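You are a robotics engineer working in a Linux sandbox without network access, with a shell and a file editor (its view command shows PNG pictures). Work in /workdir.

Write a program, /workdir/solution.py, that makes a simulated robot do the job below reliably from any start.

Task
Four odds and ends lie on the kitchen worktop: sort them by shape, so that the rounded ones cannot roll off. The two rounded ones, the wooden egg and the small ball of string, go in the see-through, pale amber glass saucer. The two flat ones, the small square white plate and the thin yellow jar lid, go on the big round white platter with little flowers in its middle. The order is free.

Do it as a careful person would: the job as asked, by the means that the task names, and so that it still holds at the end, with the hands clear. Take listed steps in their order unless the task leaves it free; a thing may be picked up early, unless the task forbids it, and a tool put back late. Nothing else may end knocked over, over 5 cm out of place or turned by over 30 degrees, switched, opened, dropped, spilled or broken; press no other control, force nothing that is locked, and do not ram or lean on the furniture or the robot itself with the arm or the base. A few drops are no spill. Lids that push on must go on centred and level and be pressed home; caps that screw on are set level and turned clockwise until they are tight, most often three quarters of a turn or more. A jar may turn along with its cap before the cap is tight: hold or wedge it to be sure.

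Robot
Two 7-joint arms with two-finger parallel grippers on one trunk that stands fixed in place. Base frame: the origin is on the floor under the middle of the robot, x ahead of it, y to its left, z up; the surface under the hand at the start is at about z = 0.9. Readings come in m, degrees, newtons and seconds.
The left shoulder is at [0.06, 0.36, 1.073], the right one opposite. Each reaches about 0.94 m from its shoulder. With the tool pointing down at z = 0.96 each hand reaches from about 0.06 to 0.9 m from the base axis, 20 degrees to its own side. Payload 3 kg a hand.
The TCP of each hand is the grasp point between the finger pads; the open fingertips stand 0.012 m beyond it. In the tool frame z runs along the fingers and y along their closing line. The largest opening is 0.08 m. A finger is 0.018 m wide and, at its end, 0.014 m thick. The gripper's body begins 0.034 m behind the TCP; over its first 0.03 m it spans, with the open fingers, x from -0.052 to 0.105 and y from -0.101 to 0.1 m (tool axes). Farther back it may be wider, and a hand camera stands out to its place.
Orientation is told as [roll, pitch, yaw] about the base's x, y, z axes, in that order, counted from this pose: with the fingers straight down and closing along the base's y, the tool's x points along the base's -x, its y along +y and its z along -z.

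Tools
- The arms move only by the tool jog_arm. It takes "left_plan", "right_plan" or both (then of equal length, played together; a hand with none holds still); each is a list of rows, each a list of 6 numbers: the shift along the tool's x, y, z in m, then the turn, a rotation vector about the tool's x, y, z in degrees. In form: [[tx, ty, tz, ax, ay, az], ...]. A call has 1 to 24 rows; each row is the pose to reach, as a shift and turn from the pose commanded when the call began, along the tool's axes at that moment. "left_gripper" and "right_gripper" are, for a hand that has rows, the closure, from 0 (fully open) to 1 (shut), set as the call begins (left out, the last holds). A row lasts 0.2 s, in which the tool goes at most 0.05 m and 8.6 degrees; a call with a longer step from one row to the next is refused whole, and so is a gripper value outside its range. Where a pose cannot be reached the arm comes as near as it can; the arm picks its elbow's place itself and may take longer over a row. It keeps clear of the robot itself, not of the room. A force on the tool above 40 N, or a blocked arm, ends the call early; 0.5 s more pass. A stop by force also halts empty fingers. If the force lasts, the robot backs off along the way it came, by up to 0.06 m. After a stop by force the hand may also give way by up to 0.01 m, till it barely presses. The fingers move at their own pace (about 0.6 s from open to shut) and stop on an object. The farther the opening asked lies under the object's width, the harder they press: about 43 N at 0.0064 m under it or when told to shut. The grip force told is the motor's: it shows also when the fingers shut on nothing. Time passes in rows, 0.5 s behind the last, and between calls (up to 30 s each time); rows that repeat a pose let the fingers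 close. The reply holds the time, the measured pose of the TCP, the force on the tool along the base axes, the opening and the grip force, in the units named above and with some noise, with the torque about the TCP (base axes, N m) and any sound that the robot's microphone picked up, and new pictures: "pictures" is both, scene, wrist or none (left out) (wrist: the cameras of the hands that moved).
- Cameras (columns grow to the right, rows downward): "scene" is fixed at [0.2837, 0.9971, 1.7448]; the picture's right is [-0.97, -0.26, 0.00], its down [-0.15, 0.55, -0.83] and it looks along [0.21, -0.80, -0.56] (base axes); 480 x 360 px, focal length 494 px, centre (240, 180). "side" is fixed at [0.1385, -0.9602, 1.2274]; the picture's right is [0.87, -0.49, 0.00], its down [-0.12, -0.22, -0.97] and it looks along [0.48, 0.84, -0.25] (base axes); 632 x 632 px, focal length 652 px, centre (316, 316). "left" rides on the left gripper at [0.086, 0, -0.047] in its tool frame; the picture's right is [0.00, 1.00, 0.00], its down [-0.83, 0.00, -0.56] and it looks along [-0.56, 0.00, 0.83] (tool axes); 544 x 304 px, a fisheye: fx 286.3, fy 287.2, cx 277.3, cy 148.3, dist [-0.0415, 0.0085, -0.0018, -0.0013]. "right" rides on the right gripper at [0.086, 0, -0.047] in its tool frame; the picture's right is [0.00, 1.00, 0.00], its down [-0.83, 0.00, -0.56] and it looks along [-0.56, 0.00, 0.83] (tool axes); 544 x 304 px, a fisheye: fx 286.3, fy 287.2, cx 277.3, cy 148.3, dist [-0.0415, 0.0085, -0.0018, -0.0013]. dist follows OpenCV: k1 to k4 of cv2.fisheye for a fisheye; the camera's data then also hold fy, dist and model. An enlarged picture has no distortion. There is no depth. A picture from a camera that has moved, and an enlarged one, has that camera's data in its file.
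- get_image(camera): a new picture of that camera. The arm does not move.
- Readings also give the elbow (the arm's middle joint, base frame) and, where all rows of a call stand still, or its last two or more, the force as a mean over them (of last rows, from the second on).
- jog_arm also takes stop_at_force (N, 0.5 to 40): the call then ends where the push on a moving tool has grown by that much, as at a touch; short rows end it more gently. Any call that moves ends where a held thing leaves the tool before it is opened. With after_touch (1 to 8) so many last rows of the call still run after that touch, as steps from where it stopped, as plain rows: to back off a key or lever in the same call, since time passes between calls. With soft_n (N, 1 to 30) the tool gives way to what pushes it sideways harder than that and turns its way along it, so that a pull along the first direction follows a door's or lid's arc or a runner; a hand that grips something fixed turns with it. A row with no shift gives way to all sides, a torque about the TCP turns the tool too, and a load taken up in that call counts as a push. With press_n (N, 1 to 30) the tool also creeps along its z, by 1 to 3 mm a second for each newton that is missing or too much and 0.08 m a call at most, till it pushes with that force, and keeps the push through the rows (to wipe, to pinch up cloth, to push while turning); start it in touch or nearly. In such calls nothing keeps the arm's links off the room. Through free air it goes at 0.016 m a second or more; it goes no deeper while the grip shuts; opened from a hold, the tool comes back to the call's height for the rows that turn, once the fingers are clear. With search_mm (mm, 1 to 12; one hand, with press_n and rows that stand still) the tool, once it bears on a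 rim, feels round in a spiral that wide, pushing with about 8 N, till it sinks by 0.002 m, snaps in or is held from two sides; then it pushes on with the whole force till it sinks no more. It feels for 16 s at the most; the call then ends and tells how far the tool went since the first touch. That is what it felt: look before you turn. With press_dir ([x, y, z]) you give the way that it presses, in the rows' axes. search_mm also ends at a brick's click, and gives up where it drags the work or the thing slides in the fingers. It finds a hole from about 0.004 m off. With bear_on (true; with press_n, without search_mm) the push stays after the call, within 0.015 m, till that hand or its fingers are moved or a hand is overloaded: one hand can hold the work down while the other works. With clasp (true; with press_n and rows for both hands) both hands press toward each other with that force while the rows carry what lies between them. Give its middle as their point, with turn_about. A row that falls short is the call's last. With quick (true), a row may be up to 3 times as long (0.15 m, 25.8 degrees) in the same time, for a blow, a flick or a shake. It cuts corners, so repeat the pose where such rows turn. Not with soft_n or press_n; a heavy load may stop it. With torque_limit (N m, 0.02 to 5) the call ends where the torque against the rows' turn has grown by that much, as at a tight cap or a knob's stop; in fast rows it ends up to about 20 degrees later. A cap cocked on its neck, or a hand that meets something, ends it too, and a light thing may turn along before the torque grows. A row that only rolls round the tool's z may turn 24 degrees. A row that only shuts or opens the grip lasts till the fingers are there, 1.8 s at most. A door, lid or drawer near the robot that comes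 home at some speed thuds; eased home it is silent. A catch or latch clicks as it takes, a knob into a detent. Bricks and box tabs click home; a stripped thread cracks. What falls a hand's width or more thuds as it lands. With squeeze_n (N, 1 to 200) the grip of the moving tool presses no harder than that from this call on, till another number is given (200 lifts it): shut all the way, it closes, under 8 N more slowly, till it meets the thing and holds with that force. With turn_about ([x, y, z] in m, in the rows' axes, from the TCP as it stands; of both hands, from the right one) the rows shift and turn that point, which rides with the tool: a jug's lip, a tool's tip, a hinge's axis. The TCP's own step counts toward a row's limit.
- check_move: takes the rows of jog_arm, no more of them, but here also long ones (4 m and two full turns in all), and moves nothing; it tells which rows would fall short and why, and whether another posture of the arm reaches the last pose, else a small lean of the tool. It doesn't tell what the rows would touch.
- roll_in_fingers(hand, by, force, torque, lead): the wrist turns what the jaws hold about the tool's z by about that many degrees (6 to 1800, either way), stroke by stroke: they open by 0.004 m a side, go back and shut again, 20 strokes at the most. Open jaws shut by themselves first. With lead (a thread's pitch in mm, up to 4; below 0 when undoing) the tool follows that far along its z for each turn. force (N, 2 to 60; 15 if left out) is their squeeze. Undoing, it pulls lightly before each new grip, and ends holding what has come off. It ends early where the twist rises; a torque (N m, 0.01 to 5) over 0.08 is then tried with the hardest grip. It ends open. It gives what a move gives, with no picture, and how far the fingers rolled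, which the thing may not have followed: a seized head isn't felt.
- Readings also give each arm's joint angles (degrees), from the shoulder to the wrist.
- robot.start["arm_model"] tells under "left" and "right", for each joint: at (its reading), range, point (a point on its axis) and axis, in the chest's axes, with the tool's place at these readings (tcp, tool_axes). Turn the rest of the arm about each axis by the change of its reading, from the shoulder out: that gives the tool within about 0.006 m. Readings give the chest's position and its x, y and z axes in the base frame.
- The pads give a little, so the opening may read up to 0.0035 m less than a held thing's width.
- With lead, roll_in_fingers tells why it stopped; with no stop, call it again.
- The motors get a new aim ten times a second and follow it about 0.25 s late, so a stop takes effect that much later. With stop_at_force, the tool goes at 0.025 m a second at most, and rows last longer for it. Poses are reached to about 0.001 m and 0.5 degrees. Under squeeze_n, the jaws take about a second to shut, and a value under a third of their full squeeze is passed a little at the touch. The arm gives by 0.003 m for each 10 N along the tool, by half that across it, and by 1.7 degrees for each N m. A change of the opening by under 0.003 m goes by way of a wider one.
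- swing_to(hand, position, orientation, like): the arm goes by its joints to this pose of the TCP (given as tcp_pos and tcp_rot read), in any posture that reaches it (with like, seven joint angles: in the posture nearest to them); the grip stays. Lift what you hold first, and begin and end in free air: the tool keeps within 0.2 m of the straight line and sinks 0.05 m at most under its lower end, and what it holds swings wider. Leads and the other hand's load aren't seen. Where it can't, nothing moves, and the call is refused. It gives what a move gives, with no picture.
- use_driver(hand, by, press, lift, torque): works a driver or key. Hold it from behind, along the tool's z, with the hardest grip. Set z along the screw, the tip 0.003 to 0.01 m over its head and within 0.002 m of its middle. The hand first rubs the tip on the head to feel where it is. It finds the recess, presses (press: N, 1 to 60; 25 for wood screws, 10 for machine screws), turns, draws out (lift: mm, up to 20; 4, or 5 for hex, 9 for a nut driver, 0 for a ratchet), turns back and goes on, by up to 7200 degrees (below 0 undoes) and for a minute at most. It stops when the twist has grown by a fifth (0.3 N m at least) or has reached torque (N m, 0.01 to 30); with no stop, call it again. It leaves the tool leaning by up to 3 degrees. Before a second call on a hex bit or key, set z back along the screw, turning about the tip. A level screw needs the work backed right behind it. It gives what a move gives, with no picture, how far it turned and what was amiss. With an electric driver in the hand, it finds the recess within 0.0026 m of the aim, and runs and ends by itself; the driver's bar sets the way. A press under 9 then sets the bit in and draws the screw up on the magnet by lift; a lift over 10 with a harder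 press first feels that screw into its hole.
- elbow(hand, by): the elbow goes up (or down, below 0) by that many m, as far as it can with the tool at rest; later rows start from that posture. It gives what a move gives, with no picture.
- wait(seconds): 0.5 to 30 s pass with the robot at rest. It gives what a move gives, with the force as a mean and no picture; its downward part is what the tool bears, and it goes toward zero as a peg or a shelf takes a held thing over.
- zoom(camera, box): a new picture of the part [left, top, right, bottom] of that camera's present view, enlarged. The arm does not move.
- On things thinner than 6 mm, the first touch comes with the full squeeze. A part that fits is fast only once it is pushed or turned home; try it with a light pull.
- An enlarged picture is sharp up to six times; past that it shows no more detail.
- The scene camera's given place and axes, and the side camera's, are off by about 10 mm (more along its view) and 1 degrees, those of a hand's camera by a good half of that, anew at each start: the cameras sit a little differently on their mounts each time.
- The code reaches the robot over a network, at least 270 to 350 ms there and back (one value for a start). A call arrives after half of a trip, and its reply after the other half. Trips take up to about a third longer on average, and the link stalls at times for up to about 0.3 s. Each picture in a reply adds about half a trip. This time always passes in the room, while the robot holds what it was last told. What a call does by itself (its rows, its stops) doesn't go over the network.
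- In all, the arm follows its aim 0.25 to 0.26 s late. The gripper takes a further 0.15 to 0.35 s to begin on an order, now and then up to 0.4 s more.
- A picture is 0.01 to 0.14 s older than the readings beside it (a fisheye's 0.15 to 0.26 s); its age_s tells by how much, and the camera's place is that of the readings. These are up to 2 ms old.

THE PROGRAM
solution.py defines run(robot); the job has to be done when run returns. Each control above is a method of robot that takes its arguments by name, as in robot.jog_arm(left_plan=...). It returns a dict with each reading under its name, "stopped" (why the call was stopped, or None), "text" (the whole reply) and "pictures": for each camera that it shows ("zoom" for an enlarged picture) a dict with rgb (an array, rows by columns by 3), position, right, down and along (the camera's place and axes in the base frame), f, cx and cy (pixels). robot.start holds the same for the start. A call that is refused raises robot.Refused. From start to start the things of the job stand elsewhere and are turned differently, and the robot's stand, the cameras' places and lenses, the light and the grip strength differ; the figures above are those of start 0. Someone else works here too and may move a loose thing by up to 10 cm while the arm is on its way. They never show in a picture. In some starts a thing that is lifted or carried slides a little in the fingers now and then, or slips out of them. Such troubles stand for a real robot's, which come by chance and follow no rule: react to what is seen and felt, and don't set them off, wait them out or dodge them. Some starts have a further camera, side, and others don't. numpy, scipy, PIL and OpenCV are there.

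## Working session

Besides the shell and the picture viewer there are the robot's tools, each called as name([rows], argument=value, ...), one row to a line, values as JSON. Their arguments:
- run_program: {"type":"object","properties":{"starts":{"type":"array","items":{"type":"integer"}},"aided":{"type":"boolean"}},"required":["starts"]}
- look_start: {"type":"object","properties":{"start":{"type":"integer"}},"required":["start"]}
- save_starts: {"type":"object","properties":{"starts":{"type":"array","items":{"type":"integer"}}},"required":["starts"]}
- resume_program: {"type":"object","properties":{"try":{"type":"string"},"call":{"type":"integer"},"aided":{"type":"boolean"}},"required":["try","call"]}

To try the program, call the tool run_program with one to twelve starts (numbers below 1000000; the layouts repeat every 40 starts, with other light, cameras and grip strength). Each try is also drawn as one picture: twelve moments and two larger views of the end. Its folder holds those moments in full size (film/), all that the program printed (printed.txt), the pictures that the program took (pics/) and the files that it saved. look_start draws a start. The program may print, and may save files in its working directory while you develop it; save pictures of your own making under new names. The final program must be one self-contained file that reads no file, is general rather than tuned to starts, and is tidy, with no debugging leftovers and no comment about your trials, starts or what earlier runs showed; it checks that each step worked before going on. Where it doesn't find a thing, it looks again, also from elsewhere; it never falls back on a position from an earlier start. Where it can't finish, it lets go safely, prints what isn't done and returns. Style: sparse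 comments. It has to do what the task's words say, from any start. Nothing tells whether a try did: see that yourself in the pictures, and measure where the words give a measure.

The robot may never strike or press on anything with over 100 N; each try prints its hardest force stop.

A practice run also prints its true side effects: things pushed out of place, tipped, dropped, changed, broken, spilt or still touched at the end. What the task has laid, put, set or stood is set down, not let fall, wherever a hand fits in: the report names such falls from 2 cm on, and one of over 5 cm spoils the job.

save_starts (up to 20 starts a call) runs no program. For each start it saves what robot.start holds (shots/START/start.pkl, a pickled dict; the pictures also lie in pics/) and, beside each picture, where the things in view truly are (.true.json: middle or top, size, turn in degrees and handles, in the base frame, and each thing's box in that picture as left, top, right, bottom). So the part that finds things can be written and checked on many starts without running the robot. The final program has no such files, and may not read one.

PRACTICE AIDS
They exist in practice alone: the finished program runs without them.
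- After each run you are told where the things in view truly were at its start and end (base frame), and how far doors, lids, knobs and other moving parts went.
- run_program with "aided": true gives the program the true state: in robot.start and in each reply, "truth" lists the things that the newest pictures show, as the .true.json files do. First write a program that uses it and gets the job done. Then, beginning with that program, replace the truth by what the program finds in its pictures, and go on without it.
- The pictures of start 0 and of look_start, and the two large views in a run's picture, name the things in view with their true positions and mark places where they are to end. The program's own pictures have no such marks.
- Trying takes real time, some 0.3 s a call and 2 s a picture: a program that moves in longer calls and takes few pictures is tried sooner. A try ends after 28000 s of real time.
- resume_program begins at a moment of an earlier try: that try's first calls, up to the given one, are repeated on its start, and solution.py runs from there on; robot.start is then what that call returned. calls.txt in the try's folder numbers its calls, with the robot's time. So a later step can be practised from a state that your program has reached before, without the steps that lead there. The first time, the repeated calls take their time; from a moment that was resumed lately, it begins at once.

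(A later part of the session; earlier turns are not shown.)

```bash
cd /workdir && wc -l src/*.py && cat src/a_head.py src/b_see.py
```

```text
  190 src/a_head.py
  335 src/b_see.py
  190 src/c_room.py
  152 src/d_arm.py
  477 src/e_job.py
 1344 total
"""Sort four things by shape: egg and ball into the saucer, square plate and lid onto the platter.

The hand cameras calibrate themselves, map the worktop by stereo and find the things by their
outlines. Every move is checked against that map, every step against what is seen and felt.

A pose is (x, y, z, yaw, lean about x, lean about y) in metres and degrees, in the base frame.
A spot tells how a thing lies: (x, y, z of its foot, turn in radians, x and y of its upright axis).
"""
import heapq
from collections import Counter
from dataclasses import dataclass
from functools import cached_property
from itertools import islice, product

import cv2
import numpy as np
from scipy import ndimage
from scipy.optimize import least_squares
from scipy.spatial import cKDTree
from scipy.spatial.transform import Rotation

HANDS = ("left", "right")
TOOL_DOWN = np.diag([-1.0, 1.0, -1.0])
UP = np.array([0.0, 0.0, 1.0])
ALL_ROUND = np.radians(np.arange(0, 360, 7.5))
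WORKTOP_Z = 0.9
HEADROOM = 0.45
FINGERTIP = 0.012
FULL_GAP = 0.08
SQUEEZE = 28
TOUCH = 3.5
APPROACH = 0.055
CARRY = 0.046
WORKING_ROOM, LOOKING_ROOM = 0.025, 0.07
LIKELY = 0.28
NORMAL_BOX, WIDE_BOX = [66, 140, 488, 156], [0, 0, 544, 304]

# The shut hand in the tool frame, mirrored in y: fingertip, finger, body, rear block, camera, wrist.
HAND_BOXES = np.array([((-0.0095, 0.0, -0.015), (0.0095, 0.014, FINGERTIP)),
                       ((-0.0095, 0.0, -0.040), (0.0095, 0.026, -0.008)),
                       ((-0.026, -0.101, -0.110), (0.026, 0.101, -0.034)),
                       ((-0.052, -0.101, -0.110), (0.033, 0.101, -0.045)),
                       ((0.020, -0.016, -0.100), (0.103, 0.016, -0.049)),
                       ((-0.080, -0.080, -0.150), (0.050, 0.080, -0.100)),
                       ((-0.050, -0.050, -0.290), (0.050, 0.050, -0.140))])


class Setback(Exception):
    """A step did not work out; the job goes on from a new look."""


@dataclass(frozen=True, eq=False)
class Kind:
    """`sure` is the likeness that settles it, and `relief` the weight of stereo depth in that.

    `tint` bounds how much more yellow and more red it is than its surroundings.
    """
    name: str
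    shape: str
    radius: float
    height: float
    sure: float
    tint: tuple
    relief: float = 0.0
    turns: tuple = (0.0,)
    half_length: float = 0.0
    floor_radius: float = 0.0
    floor_height: float = 0.0


EGG = Kind("wooden egg", "oval", 0.0205, 0.040, 0.57, ((0.03, 0.35), (-0.01, 0.40)), relief=0.08,
           turns=tuple(np.radians(range(0, 180, 20))), half_length=0.030)
BALL = Kind("ball of string", "drum", 0.0195, 0.042, 0.52, ((0.02, 0.25), (-0.2, 0.2)), relief=0.2)
LID = Kind("yellow lid", "drum", 0.0385, 0.011, 0.45, ((0.20, 0.90), (-0.15, 0.20)))
PLATE = Kind("square plate", "square", 0.050, 0.010, 0.52, ((-0.15, 0.03), (-0.30, 0.06)),
             turns=tuple(np.radians(range(0, 90, 6))), floor_height=0.0047)
SAUCER = Kind("glass saucer", "dish", 0.078, 0.021, 0.48, ((-0.03, 0.20), (-0.10, 0.15)),
              floor_radius=0.050, floor_height=0.005)
PLATTER = Kind("platter", "dish", 0.148, 0.022, 0.55, ((-0.15, 0.05), (-0.30, 0.02)),
               floor_radius=0.096, floor_height=0.006)
GOALS = {PLATE: PLATTER, LID: PLATTER, EGG: SAUCER, BALL: SAUCER}
DISHES, FLAT, ROUNDED = (PLATTER, SAUCER), (PLATE, LID), (EGG, BALL)
PARTNERS = {PLATE: LID, LID: PLATE, EGG: BALL, BALL: EGG}


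def heading(angle):
    return np.stack([np.cos(angle), np.sin(angle)], -1)


def unit(vectors):
    return vectors / np.linalg.norm(vectors, axis=-1, keepdims=True)


def apart(a, b):
    """Distance over the worktop."""
    return np.linalg.norm(np.asarray(a)[..., :2] - np.asarray(b)[..., :2], axis=-1)


def grid(*axes):
    """All combinations of the values, as one flat array for each axis."""
    return [values.ravel() for values in np.meshgrid(*axes, indexing="ij")]


def disc(centre, radius, step):
    line = np.arange(-int(radius / step), int(radius / step) + 1) * step
    offsets = np.transpose(grid(line, line))
    return centre[:2] + offsets[np.linalg.norm(offsets, axis=1) <= radius]


def thinned(points, cell):
    """Indices of one point for each cube of that size."""
    codes = np.int64(points / cell) @ (1 << 16) ** np.arange(points.shape[1])
    return np.unique(codes, return_index=True)[1]


def rotation(pose):
    lean = Rotation.from_rotvec(pose[..., [4, 5, 3]] * [1, 1, 0], degrees=True)
    yaw = Rotation.from_rotvec(pose[..., 3:4] * UP, degrees=True)
    return (lean * yaw).as_matrix() @ TOOL_DOWN


def thing_axes(spots):
    """Along, across and up, as rows."""
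    up = np.concatenate([spots[..., 4:], np.sqrt(1 - (spots[..., 4:] ** 2).sum(-1))[..., None]], -1)
    across = unit(np.cross(up, np.insert(heading(spots[..., 3]), 2, 0, -1)))
    return np.stack([np.cross(across, up), across, up], -2)


def posed(position, yaw, pitch=0.0, roll=0.0):
    """Pitch leans the fingers ahead along the yaw, roll leans them to its left."""
    lean = (roll - 1j * pitch) * np.exp(1j * np.radians(yaw))
    return np.concatenate([position, np.stack([yaw, lean.real, lean.imag], -1)], -1)


def shifted(pose, shift):
    return pose + np.concatenate([shift, np.zeros_like(shift)], -1)


def backed(pose, distance):
    return shifted(pose, -distance * rotation(pose)[..., 2])


def hand_boxes(gap):
    """Low and high corners of the boxes, with the fingers that far apart."""
    spread = np.outer(np.arange(len(HAND_BOXES)) < 2, (0, 0.5, 0))
    return [HAND_BOXES[:, end] + np.multiply.outer(gap, spread) for end in (0, 1)]



def dish_height(dish, distance):
    """How high a dish's surface is at that distance from its middle; 0 beyond its rim."""
    return np.interp(abs(distance), (dish.floor_radius, dish.radius),
                     (dish.floor_height, dish.height), right=0)


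def extent(kind, angle):
    """How far a thing reaches from its middle, at that angle to its length."""
    along, across = abs(np.cos(angle)), abs(np.sin(angle))
    if kind.shape == "square":
        return kind.radius * (along + across)
    return np.hypot((kind.half_length or kind.radius) * along, kind.radius * across)


def reach(kind, spots, origin):
    """How far a thing at each of the spots reaches from `origin`, in all directions."""
    offsets = (spots[..., :2] - origin[:2]) @ heading(ALL_ROUND).T
    return offsets + extent(kind, ALL_ROUND - spots[..., 3:4])


def gap_between(kind, spots, other, other_spot):
    return (-reach(kind, spots, other_spot) - extent(other, ALL_ROUND - other_spot[3])).max(-1)


def surface(kind, spot):
    """Points on a thing's surface; a dish's flat floor is left out."""
    if kind.shape == "dish":
        radii = np.linspace(kind.floor_radius + 0.004, kind.radius, 7)
        layers = zip(radii / kind.radius, dish_height(kind, radii))
    elif kind.shape == "oval":
        angles = np.linspace(0.2, np.pi - 0.2, 9)
        layers = zip(np.sin(angles), kind.height / 2 * (1 - np.cos(angles)))
    else:
        layers = [(1, z) for z in np.linspace(0, kind.height, 2 + int(kind.height / 0.01))]
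        layers += [(scale, kind.height) for scale in (0.25, 0.5, 0.75)]
    ring = heading(np.linspace(0, 2 * np.pi, 8 * int(kind.radius * 160), endpoint=False))
    if kind.shape == "square":
        ring /= abs(ring).max(1, keepdims=True)
    ring *= (kind.half_length or kind.radius, kind.radius)
    points = np.vstack([np.insert(scale * ring, 2, z, 1) for scale, z in layers])
    return spot[:3] + points @ thing_axes(spot)

# ---------------------------------------------------------------------------------- pictures

class View:
    """One undistorted picture of a hand camera; `hidden` holds point sets that block it."""

    def __init__(self, picture, mount, hidden):
        self.rgb = picture["rgb"]
        self.f = picture["f"]
        self.middle = complex(picture["cx"] - 0.5, picture["cy"] - 0.5)
        u, _, v = np.linalg.svd(np.stack([picture[k] for k in ("right", "down", "along")], 1))
        self.given_axes, self.given_origin = u @ v, np.array(picture["position"])
        self.mount, self.pair = mount, None
        blocked = np.zeros(self.rgb.shape[:2], np.uint8)
        for points in hidden:
            pixels, depth = self.project(points)
            pixels = pixels[depth > 0.01]
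            if len(pixels) > 2:
                hull = cv2.convexHull(np.int32(np.stack([pixels.real, pixels.imag], 1)))
                cv2.fillConvexPoly(blocked, hull, 1)
        self.open = cv2.dilate(blocked, np.ones((25, 25), np.uint8)) == 0
        self.open[[0, -1]] = self.open[:, [0, -1]] = False

    @property
    def axes(self):
        return self.given_axes @ self.mount.turn

    @property
    def origin(self):
        return self.given_origin + self.given_axes @ self.mount.shift

    def project(self, points):
        """Pixels as complex numbers (column + i row), and depths."""
        local = np.float32(points - self.origin) @ np.float32(self.axes)
        scale = np.float32(self.f) / np.maximum(local[..., 2], 1e-3)
        return (local[..., 0] + 1j * local[..., 1]) * scale + self.middle, local[..., 2]

    def index(self, pixels):
        rows, columns = self.open.shape
        return (np.clip(pixels.imag + 0.5, 0, rows - 1).astype(np.int32),
                np.clip(pixels.real + 0.5, 0, columns - 1).astype(np.int32))

    def rays(self, pixels):
        slope = (pixels - self.middle) / self.f
        return np.stack([slope.real, slope.imag, np.ones(slope.shape)], -1)

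    @cached_property
    def colour(self):
        """Log brightness, yellowness and redness."""
        r, g, b = np.moveaxis(np.log(cv2.GaussianBlur(np.float32(self.rgb), (0, 0), 0.7) + 10), 2, 0)
        return np.dstack([(r + g + b) / 3, g - b - 1.2 * (r - g), r - g])

    @cached_property
    def edges(self):
        """Edge direction (doubled angle, length up to 1), finely and coarsely smoothed."""
        channels = self.colour * np.float32([1.0, 0.7, 1.5])
        slope = (cv2.Scharr(channels, -1, 1, 0) + 1j * cv2.Scharr(channels, -1, 0, 1)) / 32
        square = (slope * slope).sum(2)
        tensor = np.float32(np.dstack([square.real, square.imag, (abs(slope) ** 2).sum(2)]))
        fields = []
        for sigma in (0.7, 1.8):
            t = cv2.GaussianBlur(tensor, (0, 0), sigma)
            fields.append((t[..., 0] + 1j * t[..., 1]) / (t[..., 2] + 0.012 ** 2))
        return fields

    @cached_property
    def features(self):
        grey = cv2.createCLAHE(2.0, (4, 4)).apply(cv2.cvtColor(self.rgb, cv2.COLOR_RGB2GRAY))
        sift = cv2.SIFT_create(1500, contrastThreshold=0.015, enable_precise_upscale=True)
        points, codes = sift.detectAndCompute(grey, np.uint8(self.open))
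        rays = self.rays(np.array([complex(*p.pt) for p in points], complex))
        return rays, unit(codes) if points else None


class Mount:
    """How a hand camera really sits, from features that its views share and the level worktop."""
    USUAL_ERROR = np.repeat([0.005, 0.01], 3)

    def __init__(self):
        self.error = np.zeros(6)
        self.shift, self.turn = np.zeros(3), np.eye(3)
        self.views, self.pairs, self.rays = [], np.zeros((0, 2), int), np.zeros((0, 2, 3))
        self.ground, self.ground_views = np.zeros((0, 3)), np.zeros(0, int)

    def stereo(self, views):
        """The depth of two views; the first few pairs also serve to calibrate the camera."""
        if len(self.views) >= 20:
            return Stereo(*views)
        for view in views:
            self.add(view)
        self.solve()
        pair = Stereo(*views)
        ground = pair.local[abs(pair.points[:, 2] - WORKTOP_Z) < 0.03][::100]
        self.ground = np.r_[self.ground, ground]
        self.ground_views = np.r_[self.ground_views, np.full(len(ground), self.views.index(pair.view))]
        self.solve()
        return pair

    def add(self, view):
        rays, codes = view.features
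        for i, other in list(enumerate(self.views))[-8:]:
            moved = np.linalg.norm(other.given_origin - view.given_origin) > 0.02
            if moved and min(len(rays), len(other.features[0])) > 10:
                unlike = 1 - other.features[1] @ codes.T
                nearest, least = unlike.argmin(1), unlike.min(1)
                unlike[np.arange(len(unlike)), nearest] = 2
                good = np.flatnonzero(least < 0.6 * unlike.min(1))
                good = good[::len(good) // 150 + 1]
                matched = np.stack([other.features[0][good], rays[nearest[good]]], 1)
                self.rays = np.r_[self.rays, matched]
                self.pairs = np.r_[self.pairs, np.tile([i, len(self.views)], (len(good), 1))]
        self.views.append(view)

    def misses(self, error):
        """By how many pixels matched rays pass each other, and how high the ground points lie."""
        given = np.array([view.given_axes for view in self.views])
        axes = given @ Rotation.from_rotvec(error[3:]).as_matrix()
        eyes = np.array([view.given_origin for view in self.views]) + given @ error[:3]
        a, b = unit(np.einsum("npij,npj->pni", axes[self.pairs], self.rays))
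        base = eyes[self.pairs[:, 1]] - eyes[self.pairs[:, 0]]
        spread = np.sqrt((np.cross(base, a) ** 2 + np.cross(base, b) ** 2).sum(1))
        heights = (axes[self.ground_views, 2] * self.ground).sum(1) + eyes[self.ground_views, 2]
        return np.r_[self.views[0].f * (np.cross(a, b) * base).sum(1) / spread,
                     (heights - WORKTOP_Z) / 0.007]

    def solve(self):
        """Gauss-Newton steps that trust the far-off misses less and less."""
        for scale in (4.0, 2.0, 1.0, 0.5, 0.3, 0.3):
            misses = self.misses(self.error)
            slopes = [(self.misses(self.error + step) - misses) / 1e-5 for step in 1e-5 * np.eye(6)]
            weights = 1 / (1 + (misses / scale) ** 2)
            system = np.r_[np.transpose(slopes) * weights[:, None], np.diag(1 / self.USUAL_ERROR)]
            wanted = np.r_[misses * weights, self.error / self.USUAL_ERROR]
            self.error = self.error - np.linalg.lstsq(system, wanted, rcond=None)[0]
        self.shift, self.turn = self.error[:3], Rotation.from_rotvec(self.error[3:]).as_matrix()


class Stereo:
    """Depth from two views that lie side by side; it is kept in the pixels of `view`."""

    def __init__(self, view, other):
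        if (other.origin - view.origin) @ view.axes[:, 0] < 0:
            view, other = other, view
        base = other.origin - view.origin
        down = unit(np.cross(view.axes[:, 2], base))
        level = np.stack([unit(base), down, np.cross(unit(base), down)], 1)
        lens = np.array([[view.f, 0, view.middle.real], [0, view.f, view.middle.imag], [0, 0, 1]])
        size = view.open.shape[::-1]
        warps = [lens @ level.T @ v.axes @ np.linalg.inv(lens) for v in (view, other)]
        left, right = (cv2.warpPerspective(self.texture(v), w, size)
                       for v, w in zip((view, other), warps))
        shift = self.match(left, right)
        shift = cv2.warpPerspective(shift, warps[0], size,
                                    flags=cv2.INTER_NEAREST | cv2.WARP_INVERSE_MAP)
        rows, columns = np.indices(shift.shape)
        rays = view.rays(columns + 1j * rows)
        forward = rays @ (view.axes.T @ level[:, 2])
        depth = view.f * np.linalg.norm(base) / np.maximum(shift, 1) / forward
        self.view, self.base, view.pair = view, np.linalg.norm(base), self
        self.depth = np.where((shift > 12) & view.open, depth, np.nan)
        self.local = (rays * self.depth[..., None])[::2, ::2].reshape(-1, 3)
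        self.local = self.local[np.isfinite(self.local[:, 2])]

    @staticmethod
    def texture(view):
        detail = view.colour[..., 0] - cv2.GaussianBlur(view.colour[..., 0], (0, 0), 4)
        detail /= np.sqrt(cv2.GaussianBlur(detail * detail, (0, 0), 4)) + 0.012
        return detail * view.open

    @staticmethod
    def match(left, right, span=128):
        matcher = cv2.StereoSGBM_create(0, span, 7, P1=400, P2=3200, disp12MaxDiff=1,
                                        preFilterCap=40, uniquenessRatio=12,
                                        mode=cv2.STEREO_SGBM_MODE_HH)
        padded = [np.uint8(np.clip(128 + 50 * np.pad(i, ((0, 0), (span, 0))), 0, 255))
                  for i in (left, right)]
        raw = np.ascontiguousarray(matcher.compute(*padded)[:, span:])
        rows, columns = np.indices(raw.shape, np.float32)
        moved = cv2.remap(right, columns - raw / np.float32(16), rows, cv2.INTER_LINEAR)
        both, first, second = (cv2.blur(i, (9, 9)) for i in (left * moved, left ** 2, moved ** 2))
        raw[both < 0.6 * np.sqrt(abs(first * second) + 1e-6)] = 0
        return cv2.filterSpeckles(raw, 0, 150, 16)[0] / np.float32(16)

    @property
    def points(self):
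        return self.local @ self.view.axes.T + self.view.origin

    def beyond(self, points):
        """How far behind the points a surface is seen, in units of the accuracy; NaN if none is."""
        pixels, depth = self.view.project(points)
        accuracy = 0.004 + 0.7 * depth ** 2 / (self.view.f * self.base)
        return np.where(depth > 0.05, self.depth[self.view.index(pixels)] - depth, np.nan) / accuracy

    def votes(self, points):
        """For points on a surface that is seen, against those seen through; more if near."""
        beyond = self.beyond(points)
        return ((abs(beyond) < 1) - 1.0 * (beyond > 1.5)) / ((points - self.view.origin) ** 2).sum(1)


# ---------------------------------------------------------------------------- finding things

def outline(kind, spots, eye, count):
    """The contour that a thing shows to a camera at `eye`, for each of the spots."""
    circle = np.insert(heading(np.linspace(0, 2 * np.pi, count, endpoint=False)), 2, 0, 1)
    foot, axes = spots[:, None, :3], thing_axes(spots)
    sight = (eye - foot) @ axes.transpose(0, 2, 1)
    if kind.shape == "oval":
        sizes = np.array([kind.half_length, kind.radius, kind.height / 2])
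        sight = sight / sizes - UP
        near = 1 / (sight ** 2).sum(2, keepdims=True)
        first = unit(np.cross(sight, [0.01, 0.02, 1.0]))
        ring = circle[:, :1] * first + circle[:, 1:2] * unit(np.cross(sight, first))
        return foot + ((UP + sight * near + np.sqrt(abs(1 - near)) * ring) * sizes) @ axes
    rise = kind.height - 0.0015
    if kind.shape == "square":
        circle = np.clip(1.15 * circle / abs(circle).max(1, keepdims=True), -0.98, 0.98)
    if kind.shape == "drum":
        facing = circle @ unit(sight * [1, 1, 0] + 1e-9).transpose(0, 2, 1)
        rise = kind.height * (0.5 - 0.39 * np.clip(2.6 * facing, -1, 1))
    return foot + (kind.radius * circle + UP * rise) @ axes


def match(kind, spots, views, fine):
    """How well the outline at each spot follows the edges of the views, from about 0 to 1."""
    total, weight = np.zeros(len(spots)), np.full(len(spots), 0.25)
    for view in views:
        pixels, depth = view.project(spots[:, :3])
        distance = np.linalg.norm(spots[:, :3] - view.origin, axis=1)
        inside = abs(pixels - view.middle) < view.f * (1.3 + kind.radius / distance)
        some = np.flatnonzero(inside & (depth > 0.04) & (distance < 0.85))
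        if not len(some):
            continue
        pixels, _ = view.project(outline(kind, spots[some], view.origin, 96 if fine else 32))
        tangent = (np.roll(pixels, 1, 1) - np.roll(pixels, -1, 1)) ** 2
        index = view.index(pixels)
        if fine:
            edges = ndimage.map_coordinates(view.edges[0], [pixels.imag, pixels.real], order=1)
        else:
            edges = view.edges[1][index]
        seen, nearness = view.open[index], np.minimum(0.35 / distance[some], 1.5) ** 2
        agreement = -(edges * tangent.conj()).real / (abs(tangent) + 1e-9)
        total[some] += nearness * (seen * agreement).mean(1)
        weight[some] += nearness * np.sqrt(seen.mean(1))
    return total / weight


def tint(kind, spot, views):
    """Colour inside the outline less the colour just outside it."""
    steps, weights = [], []
    for view in views:
        pixels, depth = view.project(outline(kind, spot[None], view.origin, 32)[0])
        middle = pixels.mean()
        inner, outer = (view.index(middle + np.outer(k, pixels - middle).ravel())
                        for k in ((0.3, 0.5, 0.7), 1 + np.array([0.012, 0.02]) / kind.radius))
        if depth.min() > 0.03 and min(view.open[inner].mean(), view.open[outer].mean()) > 0.4:
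            inner, outer = (np.median(view.colour[i][view.open[i]], 0) for i in (inner, outer))
            steps.append(inner - outer)
            weights.append(depth.mean() ** -2)
    return np.average(steps, 0, weights) if steps else np.zeros(3)


def refine(kind, spot, views):
    turning = len(kind.turns) > 1
    for step in (0.002, 0.0007, 0.00025):
        line = np.arange(-2, 3) * step
        turns = line[::2] / kind.radius * (2 if kind is EGG else 1) if turning else [0]
        spots = spot + np.transpose(grid(line, line, 0, turns, 0, 0))
        for _ in range(3):
            scores = match(kind, spots, views, True)
            best = spots[scores.argmax()]
            if np.allclose(best, spot):
                break
            spots, spot = spots + best - spot, best
    return spot, scores.max()


def candidates(kind, rests, views, count):
    """The best few of the given spots, turned to fit, each with the score of its outline."""
    turns = np.outer(kind.turns, (0, 0, 0, 1, 0, 0))
    scores = np.array([match(kind, rests + turn, views, False) for turn in turns])
    spots = rests + turns[scores.argmax(0)]
    scores = scores.max(0)
    found = []
    while len(found) < count and len(scores) and scores.max() > 0.15:
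        spot = spots[scores.argmax()]
        scores[apart(spots, spot) < 0.016] = 0
        found.append(refine(kind, spot, views))
    return found


def relief(kind, spot, views):
    """From 1 where stereo sees just the thing's surface to -1 where it sees something else."""
    points, total, weight = surface(kind, spot), 0.0, 1e-6
    outward = unit(points - spot[:3] - UP * kind.height / 2)
    for view in views:
        if view.pair:
            facing = points[(outward * unit(view.origin - points)).sum(1) > 0.35]
            miss = abs(view.pair.beyond(facing))
            nearness = np.isfinite(miss).any() / ((spot[:3] - view.origin) ** 2).sum()
            total += nearness * ((miss < 1).sum() - (miss > 1.5).sum()) / max(len(miss), 1)
            weight += nearness
    return total / weight


def likeness(kind, spot, score, views):
    """The outline's score, less a penalty for the wrong colour, and with the evidence of depth."""
    low, high = np.array(kind.tint).T
    steps = tint(kind, spot, views)[1:]
    off_colour = np.maximum(0, np.maximum(low - steps, steps - high)).sum()
    return score - 1.5 * off_colour + kind.relief * relief(kind, spot, views)


def distinct_likeness(kind, spot, score, views):
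    """As likeness, but egg and ball must each fit the place better than the other does."""
    value = likeness(kind, spot, score, views)
    if kind in ROUNDED and value > 0.2:
        rival, line = PARTNERS[kind], np.arange(-3, 4) * 0.003
        for fit in candidates(rival, spot + np.transpose(grid(line, line, 0, 0, 0, 0)), views, 1):
            value -= 2 * max(0.0, likeness(rival, *fit, views) - value)
    return value


def detect(kind, rests, views, count=6, known=None):
    """(likeness, spot) pairs, best first; close to a `known` spot a fair outline is enough."""
    fits = candidates(kind, rests, views, count)
    if known is not None:
        fits += candidates(kind, rests[apart(rests, known) < 0.015], views, 1)
    found = []
    for spot, score in sorted(fits, key=lambda fit: -fit[1]):
        if all(apart(spot, other) > kind.radius for _, other in found):
            trust = 0.0 if known is None else np.exp(-(apart(spot, known) / 0.03) ** 2)
            value = (trust * (score + kind.sure - LIKELY)
                     + (1 - trust) * distinct_likeness(kind, spot, score, views))
            found.append((value, spot))
    return sorted(found, key=lambda pair: -pair[0])
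```

```bash
cd /workdir && cat src/c_room.py src/d_arm.py
```

```text
# ---------------------------------------------------------------------------------- the room

def solid(points, level):
    """The points without the specks that false stereo matches leave in the air."""
    if not len(points):
        return points
    cells = tuple(np.int32((points - points.min(0)) / 0.008).T)
    filled = np.zeros(np.max(cells, 1) + 1, bool)
    filled[cells] = True
    group = ndimage.label(filled, np.ones((3, 3, 3)))[0][cells]
    size, low = np.bincount(group), np.bincount(group, points[:, 2] < level + 0.03)
    return points[(size >= np.where(low > 0, 8, 40))[group]]


class Room:
    """The worktop, what stands on it, and where the things of the job were last seen."""
    CELL, CORNER, SHAPE = 0.005, np.array([-0.1, -1.2]), (280, 480)

    def __init__(self):
        self.level = WORKTOP_Z
        self.pairs, self.spots, self.history = [], {}, []
        self.points = self.raised = np.zeros((0, 3))

    def add(self, pair, limbs):
        points = pair.points
        keep = (points[:, 2] > self.level - 0.03) & (points[:, 2] < self.level + 0.5)
        keep &= (apart(points, (0, 0)) < 1.25) & (cKDTree(limbs).query(points)[0] > 0.13)
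        keep = np.flatnonzero(keep)
        pair.local = pair.local[keep[thinned(points[keep], 0.004)]]
        self.pairs.append(pair)
        self.points = np.vstack([p.points for p in self.pairs])
        heights = self.points[:, 2]
        if (abs(heights - self.level) < 0.01).sum() > 2000:
            for band in (0.02, 0.008, 0.004):
                self.level = np.median(heights[abs(heights - self.level) < band])
        raised = self.points[heights > self.level + 0.014]
        raised = raised[thinned(raised, 0.005)]
        self.raised = solid(raised[sum(p.votes(raised) for p in self.pairs) > 0.5], self.level)

    def views(self):
        return [pair.view for pair in self.pairs[-24:]]

    def note(self, kind, spot):
        self.spots[kind] = spot
        self.history.append((kind, spot))

    def clutter(self):
        """Raised points that do not belong to a thing of the job, where it is or has been."""
        points = self.raised
        for kind, spot in self.history:
            beside = apart(points, spot) > extent(kind, ALL_ROUND).max() + 0.012
            points = points[beside | (points[:, 2] > spot[2] + 0.06)]
        return points

    def obstacles(self, *ignored):
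        things = [surface(kind, spot) for kind, spot in self.spots.items() if kind not in ignored]
        return np.vstack([self.clutter(), *things])

    def rests(self, kind, places):
        """The spots where a thing would lie at these places; a flat one tilts on a dish's rim."""
        spots = np.c_[places, np.full(len(places), self.level), np.zeros((len(places), 3))]
        span = 0.93 * kind.radius if kind in FLAT else 0.001
        for dish in DISHES:
            if kind not in DISHES and dish in self.spots:
                outward, rim = places - self.spots[dish][:2] + 1e-9, dish.radius
                middle = np.linalg.norm(outward, axis=1)
                inner = np.where((middle - span < rim) & (rim < middle), rim, middle - span)
                outer = np.where((middle <= rim) & (rim < middle + span), rim, middle + span)
                slope = (dish_height(dish, outer) - dish_height(dish, inner)) / (outer - inner)
                spots[:, 2] += dish_height(dish, inner) + slope * (middle - inner)
                spots[:, 4:] -= (kind in FLAT) * np.sin(np.arctan(slope))[:, None] * unit(outward)
        return spots

    def worktop(self, tolerance, hole, enclosed=False):
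        """Places seen level with the worktop, holes filled, and how far inside its edges they are."""
        points = self.points[abs(self.points[:, 2] - self.level) < tolerance]
        cells = np.int32((points[:, :2] - self.CORNER) / self.CELL)
        cells = cells[((cells >= 0) & (cells < self.SHAPE)).all(1)]
        seen = np.zeros(self.SHAPE, np.uint8)
        seen[tuple(cells.T)] = 1
        seen = cv2.morphologyEx(seen, cv2.MORPH_CLOSE, np.ones((int(hole / self.CELL) | 1,) * 2))
        seen = ndimage.binary_fill_holes(seen) if enclosed else seen
        inside = ndimage.distance_transform_edt(seen)[seen > 0] * self.CELL
        return (np.argwhere(seen) + 0.5) * self.CELL + self.CORNER, inside

    def holds(self, dish, kind):
        if dish not in self.spots or kind not in self.spots:
            return False
        return reach(kind, self.spots[kind], self.spots[dish]).max() < dish.radius - 0.004


class Space:
    """Tells how much room an arm's hand, and what it holds, has among some obstacle points."""
    ROUNDING = 0.005

    def __init__(self, arm, points, level, ample):
        self.arm, self.points, self.level, self.ample = arm, np.float32(points), level, ample
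        self.tree = cKDTree(points, balanced_tree=False)

    def nearest(self, points, limit):
        return self.tree.query(points, distance_upper_bound=limit)[0]

    def distances(self, poses, gaps):
        """From the hand at each pose to the nearest point: up to `ample`, below 0 if it is inside."""
        middles, size = backed(poses, 0.11)[:, :3], 0.185 + self.ample
        around = (self.points > middles.min(0) - size) & (self.points < middles.max(0) + size)
        axes = np.float32(rotation(poses).transpose(0, 2, 1))
        local = axes @ self.points[around.all(1)].T - axes @ np.float32(poses[:, :3, None])
        local[:, 1] = abs(local[:, 1])
        boxes = np.float32(HAND_BOXES)[..., None]
        close = (local > boxes.min((0, 1)) - self.ample) & (local < boxes.max((0, 1)) + self.ample)
        which, point = np.nonzero(close.all(1))
        from_tcp = np.ascontiguousarray(local[which, :, point].T)
        from_finger = from_tcp - np.float32(np.outer((0, 0.5, 0), gaps[which]))
        squares = [((points - np.clip(points, low + self.ROUNDING, high - self.ROUNDING)) ** 2).sum(0)
                   for points, (low, high) in zip([from_finger] * 2 + [from_tcp] * len(boxes), boxes)]
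        distances = np.full(len(poses), self.ample)
        np.minimum.at(distances, which, np.sqrt(np.min(squares, 0), dtype=float) - self.ROUNDING)
        return distances

    def clearance(self, poses, gaps, load=None):
        gaps, turns = np.broadcast_to(gaps, len(poses)), rotation(poses)
        low, high = hand_boxes(gaps)
        up = turns[:, None, 2].copy()
        up[..., 1] = -abs(up[..., 1])
        lowest = poses[:, 2:3] - self.level + np.minimum(low * up, high * up).sum(2)
        rooms = [self.distances(poses, gaps), lowest[:, 2:].min(1),
                 self.nearest(self.arm.wrist(poses), 0.085 + self.ample) - 0.085]
        if load is not None:
            held = load @ turns.transpose(0, 2, 1) + poses[:, None, :3]
            rooms.append(self.nearest(held, self.ample).min(1))
        return np.where(lowest[:, :2].min(1) > 0, np.min(rooms, 0), -self.ROUNDING)

    def ranked(self, poses, costs, gaps, least):
        """Indices of reachable poses with enough clearance, cheapest and roomiest first."""
        gaps = np.broadcast_to(gaps, len(poses))
        order = np.argsort(costs)[:np.isfinite(costs).sum()]
        order = order[self.arm.leeway(poses[order]) > 0][:4000] if len(order) else order
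        waiting = []
        for first in range(0, len(order), 40):
            some = order[first:first + 40]
            while waiting and waiting[0][0] <= costs[some[0]]:
                yield heapq.heappop(waiting)[1]
            rooms = self.clearance(poses[some], gaps[some])
            for i, room in zip(some[rooms >= least], rooms[rooms >= least]):
                tightness = 8 * (1 - room / self.ample) ** 2 + 600 * max(0.0, 0.006 - room)
                heapq.heappush(waiting, (costs[i] + tightness, i))
        while waiting:
            yield heapq.heappop(waiting)[1]

    def approachable(self, poses, costs, gaps, least):
        """As ranked, but only poses that the hand can also come to, and leave, along its fingers."""
        gaps, backs = np.broadcast_to(gaps, len(poses)), np.linspace(0, APPROACH, 5)[1:, None]
        for i in self.ranked(poses, costs, gaps, least):
            if self.clearance(backed(poses[i], backs), gaps[i]).min() >= least:
                yield i

    def ways(self, goal):
        """Waypoints to the goal: straight, then drawn back, round the side or higher up."""
        ends = np.array([self.arm.pose, goal])
        outward = ends[:, :2] - self.arm.shoulder[:2]
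        spare = np.maximum(np.linalg.norm(outward, axis=1, keepdims=True) - 0.36, 0)
        across = np.cross(UP, ends[1, :3] - ends[0, :3]) / (apart(*ends) + 0.01)
        asides = (0, 0.05, -0.05, 0.1, -0.1) if self.arm.held else (0,)
        detours = product((0, 0.02, 0.05, 0.09, 0.14, 0.2), (0, 0.05, 0.11, 0.2), asides)
        for rise, back, aside in sorted(detours, key=lambda d: 4 * d[0] + d[1] + abs(d[2])):
            corners = ends.copy()
            corners[:, 2] = np.maximum(ends[:, 2], ends[:, 2].min() + rise)
            corners[:, :2] -= np.minimum(back, spare) * unit(outward)
            bend = [shifted(corners.mean(0), aside * across)] if aside else []
            yield [corners[0], *bend, corners[1], goal]

    def route(self, goal, onward=()):
        """The first clear way to the goal, or None; it may be as tight as its ends only near them."""
        arm = self.arm
        ends = np.array([arm.pose, goal])
        at_ends = self.clearance(ends, arm.gap, arm.load) - 0.002
        least_leeway = min(-1.0, arm.leeway(arm.pose) - 0.2)

        def clear(way):
            poses = between([arm.pose, *way], 0.01, 5)
            from_ends = np.linalg.norm(poses[:, None, :3] - ends[:, :3], axis=2)
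            needed = np.minimum((at_ends + 0.1 * from_ends).min(1), 0.56 * self.ample)
            return (arm.leeway(poses).min() > least_leeway
                    and (self.clearance(poses, arm.gap, arm.load) >= needed).all())

        ways = islice(filter(clear, self.ways(goal)), 4)
        return next((way for way in ways if arm.can_follow([*way, *onward])), None)


# ---------------------------------------------------------------------------------- the arms

def step_count(a, b, stride, twist):
    steps = max(np.linalg.norm((b - a)[:3]) / stride, np.linalg.norm((b - a)[3:]) / twist)
    return int(np.ceil(steps - 1e-6))


def between(way, stride, twist):
    """Evenly spaced poses along the waypoints, without the first."""
    legs = [np.linspace(a, b, step_count(a, b, stride, twist) + 1)[1:] for a, b in zip(way, way[1:])]
    poses = np.vstack(legs)
    return poses if len(poses) else np.array(way[-1:])


class Arm:
    """One arm; `pose` is what it was last told, `measured` where it really is."""

    def __init__(self, robot, side):
        self.robot, self.side, self.reading = robot, side, robot.start
        self.mirror = 1 if side == "right" else -1
        self.shoulder = np.add(robot.start["arm_model"][side]["point"][0], robot.start["chest position"])
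        self.home = posed(self.shoulder + [0.30, -0.03 * self.mirror, 0.10], 0)
        self.pose = self.home
        self.pose = self.measured
        self.mount = Mount()
        self.held = self.load = None

    @property
    def gap(self):
        return self.reading[f"{self.side}_finger_gap"]

    @property
    def parked(self):
        return np.allclose(self.pose, self.home)

    @property
    def measured(self):
        turn = Rotation.from_euler("xyz", self.reading[f"{self.side}_tcp_rot"], degrees=True)
        axis = np.cross(UP, turn.apply(UP))
        lean = Rotation.from_rotvec(axis / np.sinc(np.arcsin(np.linalg.norm(axis)) / np.pi))
        yaw = (lean.inv() * turn).as_rotvec(degrees=True)[2]
        yaw += 360 * round((self.pose[3] - yaw) / 360)
        return np.r_[self.reading[f"{self.side}_tcp_pos"], yaw, lean.as_rotvec(degrees=True)[:2]]

    def limbs(self):
        """Points along the arm, from the shoulder to the gripper."""
        joints = [self.shoulder, self.reading[f"{self.side}_elbow"], self.wrist(self.pose),
                  backed(self.pose, 0.24)[:3], backed(self.pose, 0.06)[:3]]
        return np.vstack([np.linspace(a, b, 10) for a, b in zip(joints, joints[1:])])

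    def bearing(self, places):
        offset = places[..., :2] - self.shoulder[:2]
        return np.degrees(np.arctan2(offset[..., 1], offset[..., 0]))

    def wrist(self, poses):
        axis = rotation(poses)[..., 2]
        flange = poses[..., :3] - 0.207 * axis
        inward = self.shoulder - flange
        return flange + 0.088 * unit(inward - axis * (inward * axis).sum(-1, keepdims=True))

    def leeway(self, poses):
        """Above 0 within the arm's span and twist and, far out, low enough for wall cabinets."""
        span = np.linalg.norm(self.wrist(poses) - self.shoulder, axis=-1)
        twist = self.mirror * (poses[..., 3] - self.bearing(poses))
        top = backed(poses, 0.3)
        near, low = (0.69 - apart(top, (0, 0))) / 0.03, (WORKTOP_Z + HEADROOM - top[..., 2]) / 0.01
        return np.min([np.maximum(near, low), (span - 0.215) / 0.01, (0.704 - span) / 0.008,
                       (154 - abs(twist - 46)) / 6], 0)

    def plan(self, poses):
        """The poses as rows of shifts and turns along the tool's present axes."""
        axes = rotation(self.pose)
        turns = Rotation.from_matrix(axes.T @ rotation(poses)).as_rotvec(degrees=True)
        for before, now in zip(turns, turns[1:]):
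            if np.linalg.norm(now - before) > 180:
                now -= 360 * unit(now)
        return {f"{self.side}_plan": np.c_[(poses[:, :3] - self.pose[:3]) @ axes, turns].tolist()}

    def can_follow(self, way):
        try:
            reply = self.robot.check_move(**self.plan(between([self.pose, *way], 0.2, 40)))
        except self.robot.Refused:
            return False
        return "fall short" not in reply["text"]

    def jog(self, poses, **options):
        """Play the poses; tell whether a touch ended the call."""
        try:
            self.reading = self.robot.jog_arm(**self.plan(poses), **options)
        except self.robot.Refused as refusal:
            raise Setback(f"a move of the {self.side} arm was refused: {refusal}") from None
        stopped, line = self.reading["stopped"], between([self.pose, *poses], 0.0002, 1)
        self.pose = poses[-1]
        if stopped:
            self.pose = line[np.linalg.norm(line[:, :3] - self.measured[:3], axis=1).argmin()]
        touched = bool(stopped) and "as much as was asked" in stopped
        error = self.measured - self.pose
        if np.linalg.norm(error[:3]) > 0.012 or abs(error[3:]).max() > 4 or (stopped and not touched):
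            self.pose = self.measured
            raise Setback(f"the {self.side} arm did not get through: {stopped or 'it fell short'}")
        return touched

    def follow(self, way, stride=0.03):
        """Go through the waypoints, easing into each, in as few calls as will do."""
        batch, start = [], self.pose
        for end in between([start, *way], 22 * stride, 22 * 4.8):
            count = step_count(start, end, stride, 4.8) + 1
            share = np.linspace(0, 1, count + 1)[1:]
            if len(batch) + count > 24:
                self.jog(np.array(batch))
                batch = []
            batch += list(start + np.outer(share ** 2 * (3 - 2 * share), end - start))
            start = end
        self.jog(np.array(batch + batch[-1:])[:24])

    def nudge(self, shift):
        self.follow([shifted(self.pose, shift)], stride=0.012)

    def settle(self, position, tolerance):
        """Work off the arm's own error until the hand is there, to `tolerance` across the fingers."""
        for _ in range(4):
            error = position - self.measured[:3]
            across = error @ rotation(self.pose)[:, 1]
            if abs(across) < tolerance and np.linalg.norm(error) < 0.0035:
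                return
            self.nudge(error)

    def feel(self, shift, creep=0.022):
        """Move by that much, the last `creep` of it very slowly; stop at a touch and tell of it."""
        end = shifted(self.pose, shift)
        slow = shifted(end, -unit(shift) * min(creep, np.linalg.norm(shift)))
        poses = np.vstack([between([self.pose, slow], 0.005, 1), between([slow, end], 0.002, 1)])
        return any(self.jog(poses[i:i + 24], stop_at_force=TOUCH) for i in range(0, len(poses), 24))

    def grip(self, gap):
        closure = float(np.clip(1 - gap / FULL_GAP, 0, 1))
        for _ in range(3):
            before = self.gap
            self.jog(np.tile(self.pose, (3, 1)), squeeze_n=SQUEEZE, **{f"{self.side}_gripper": closure})
            gripping = gap == 0 and self.reading[f"{self.side}_grasp_force"] > 0.5 * SQUEEZE
            if gripping or abs(self.gap - gap) < 0.002 or abs(self.gap - before) < 0.0003:
                return

    def view(self, box=NORMAL_BOX):
        picture = self.robot.zoom(camera=self.side, box=box)["pictures"]["zoom"]
        parts = [np.transpose(grid(*zip(low, high))) * (1, side, 1)
                 for low, high in islice(zip(*hand_boxes(self.gap)), 3) for side in (-1, 1)]
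        parts += [] if self.load is None else [self.load]
        here = self.measured
        return View(picture, self.mount, [part @ rotation(here).T + here[:3] for part in parts])
```

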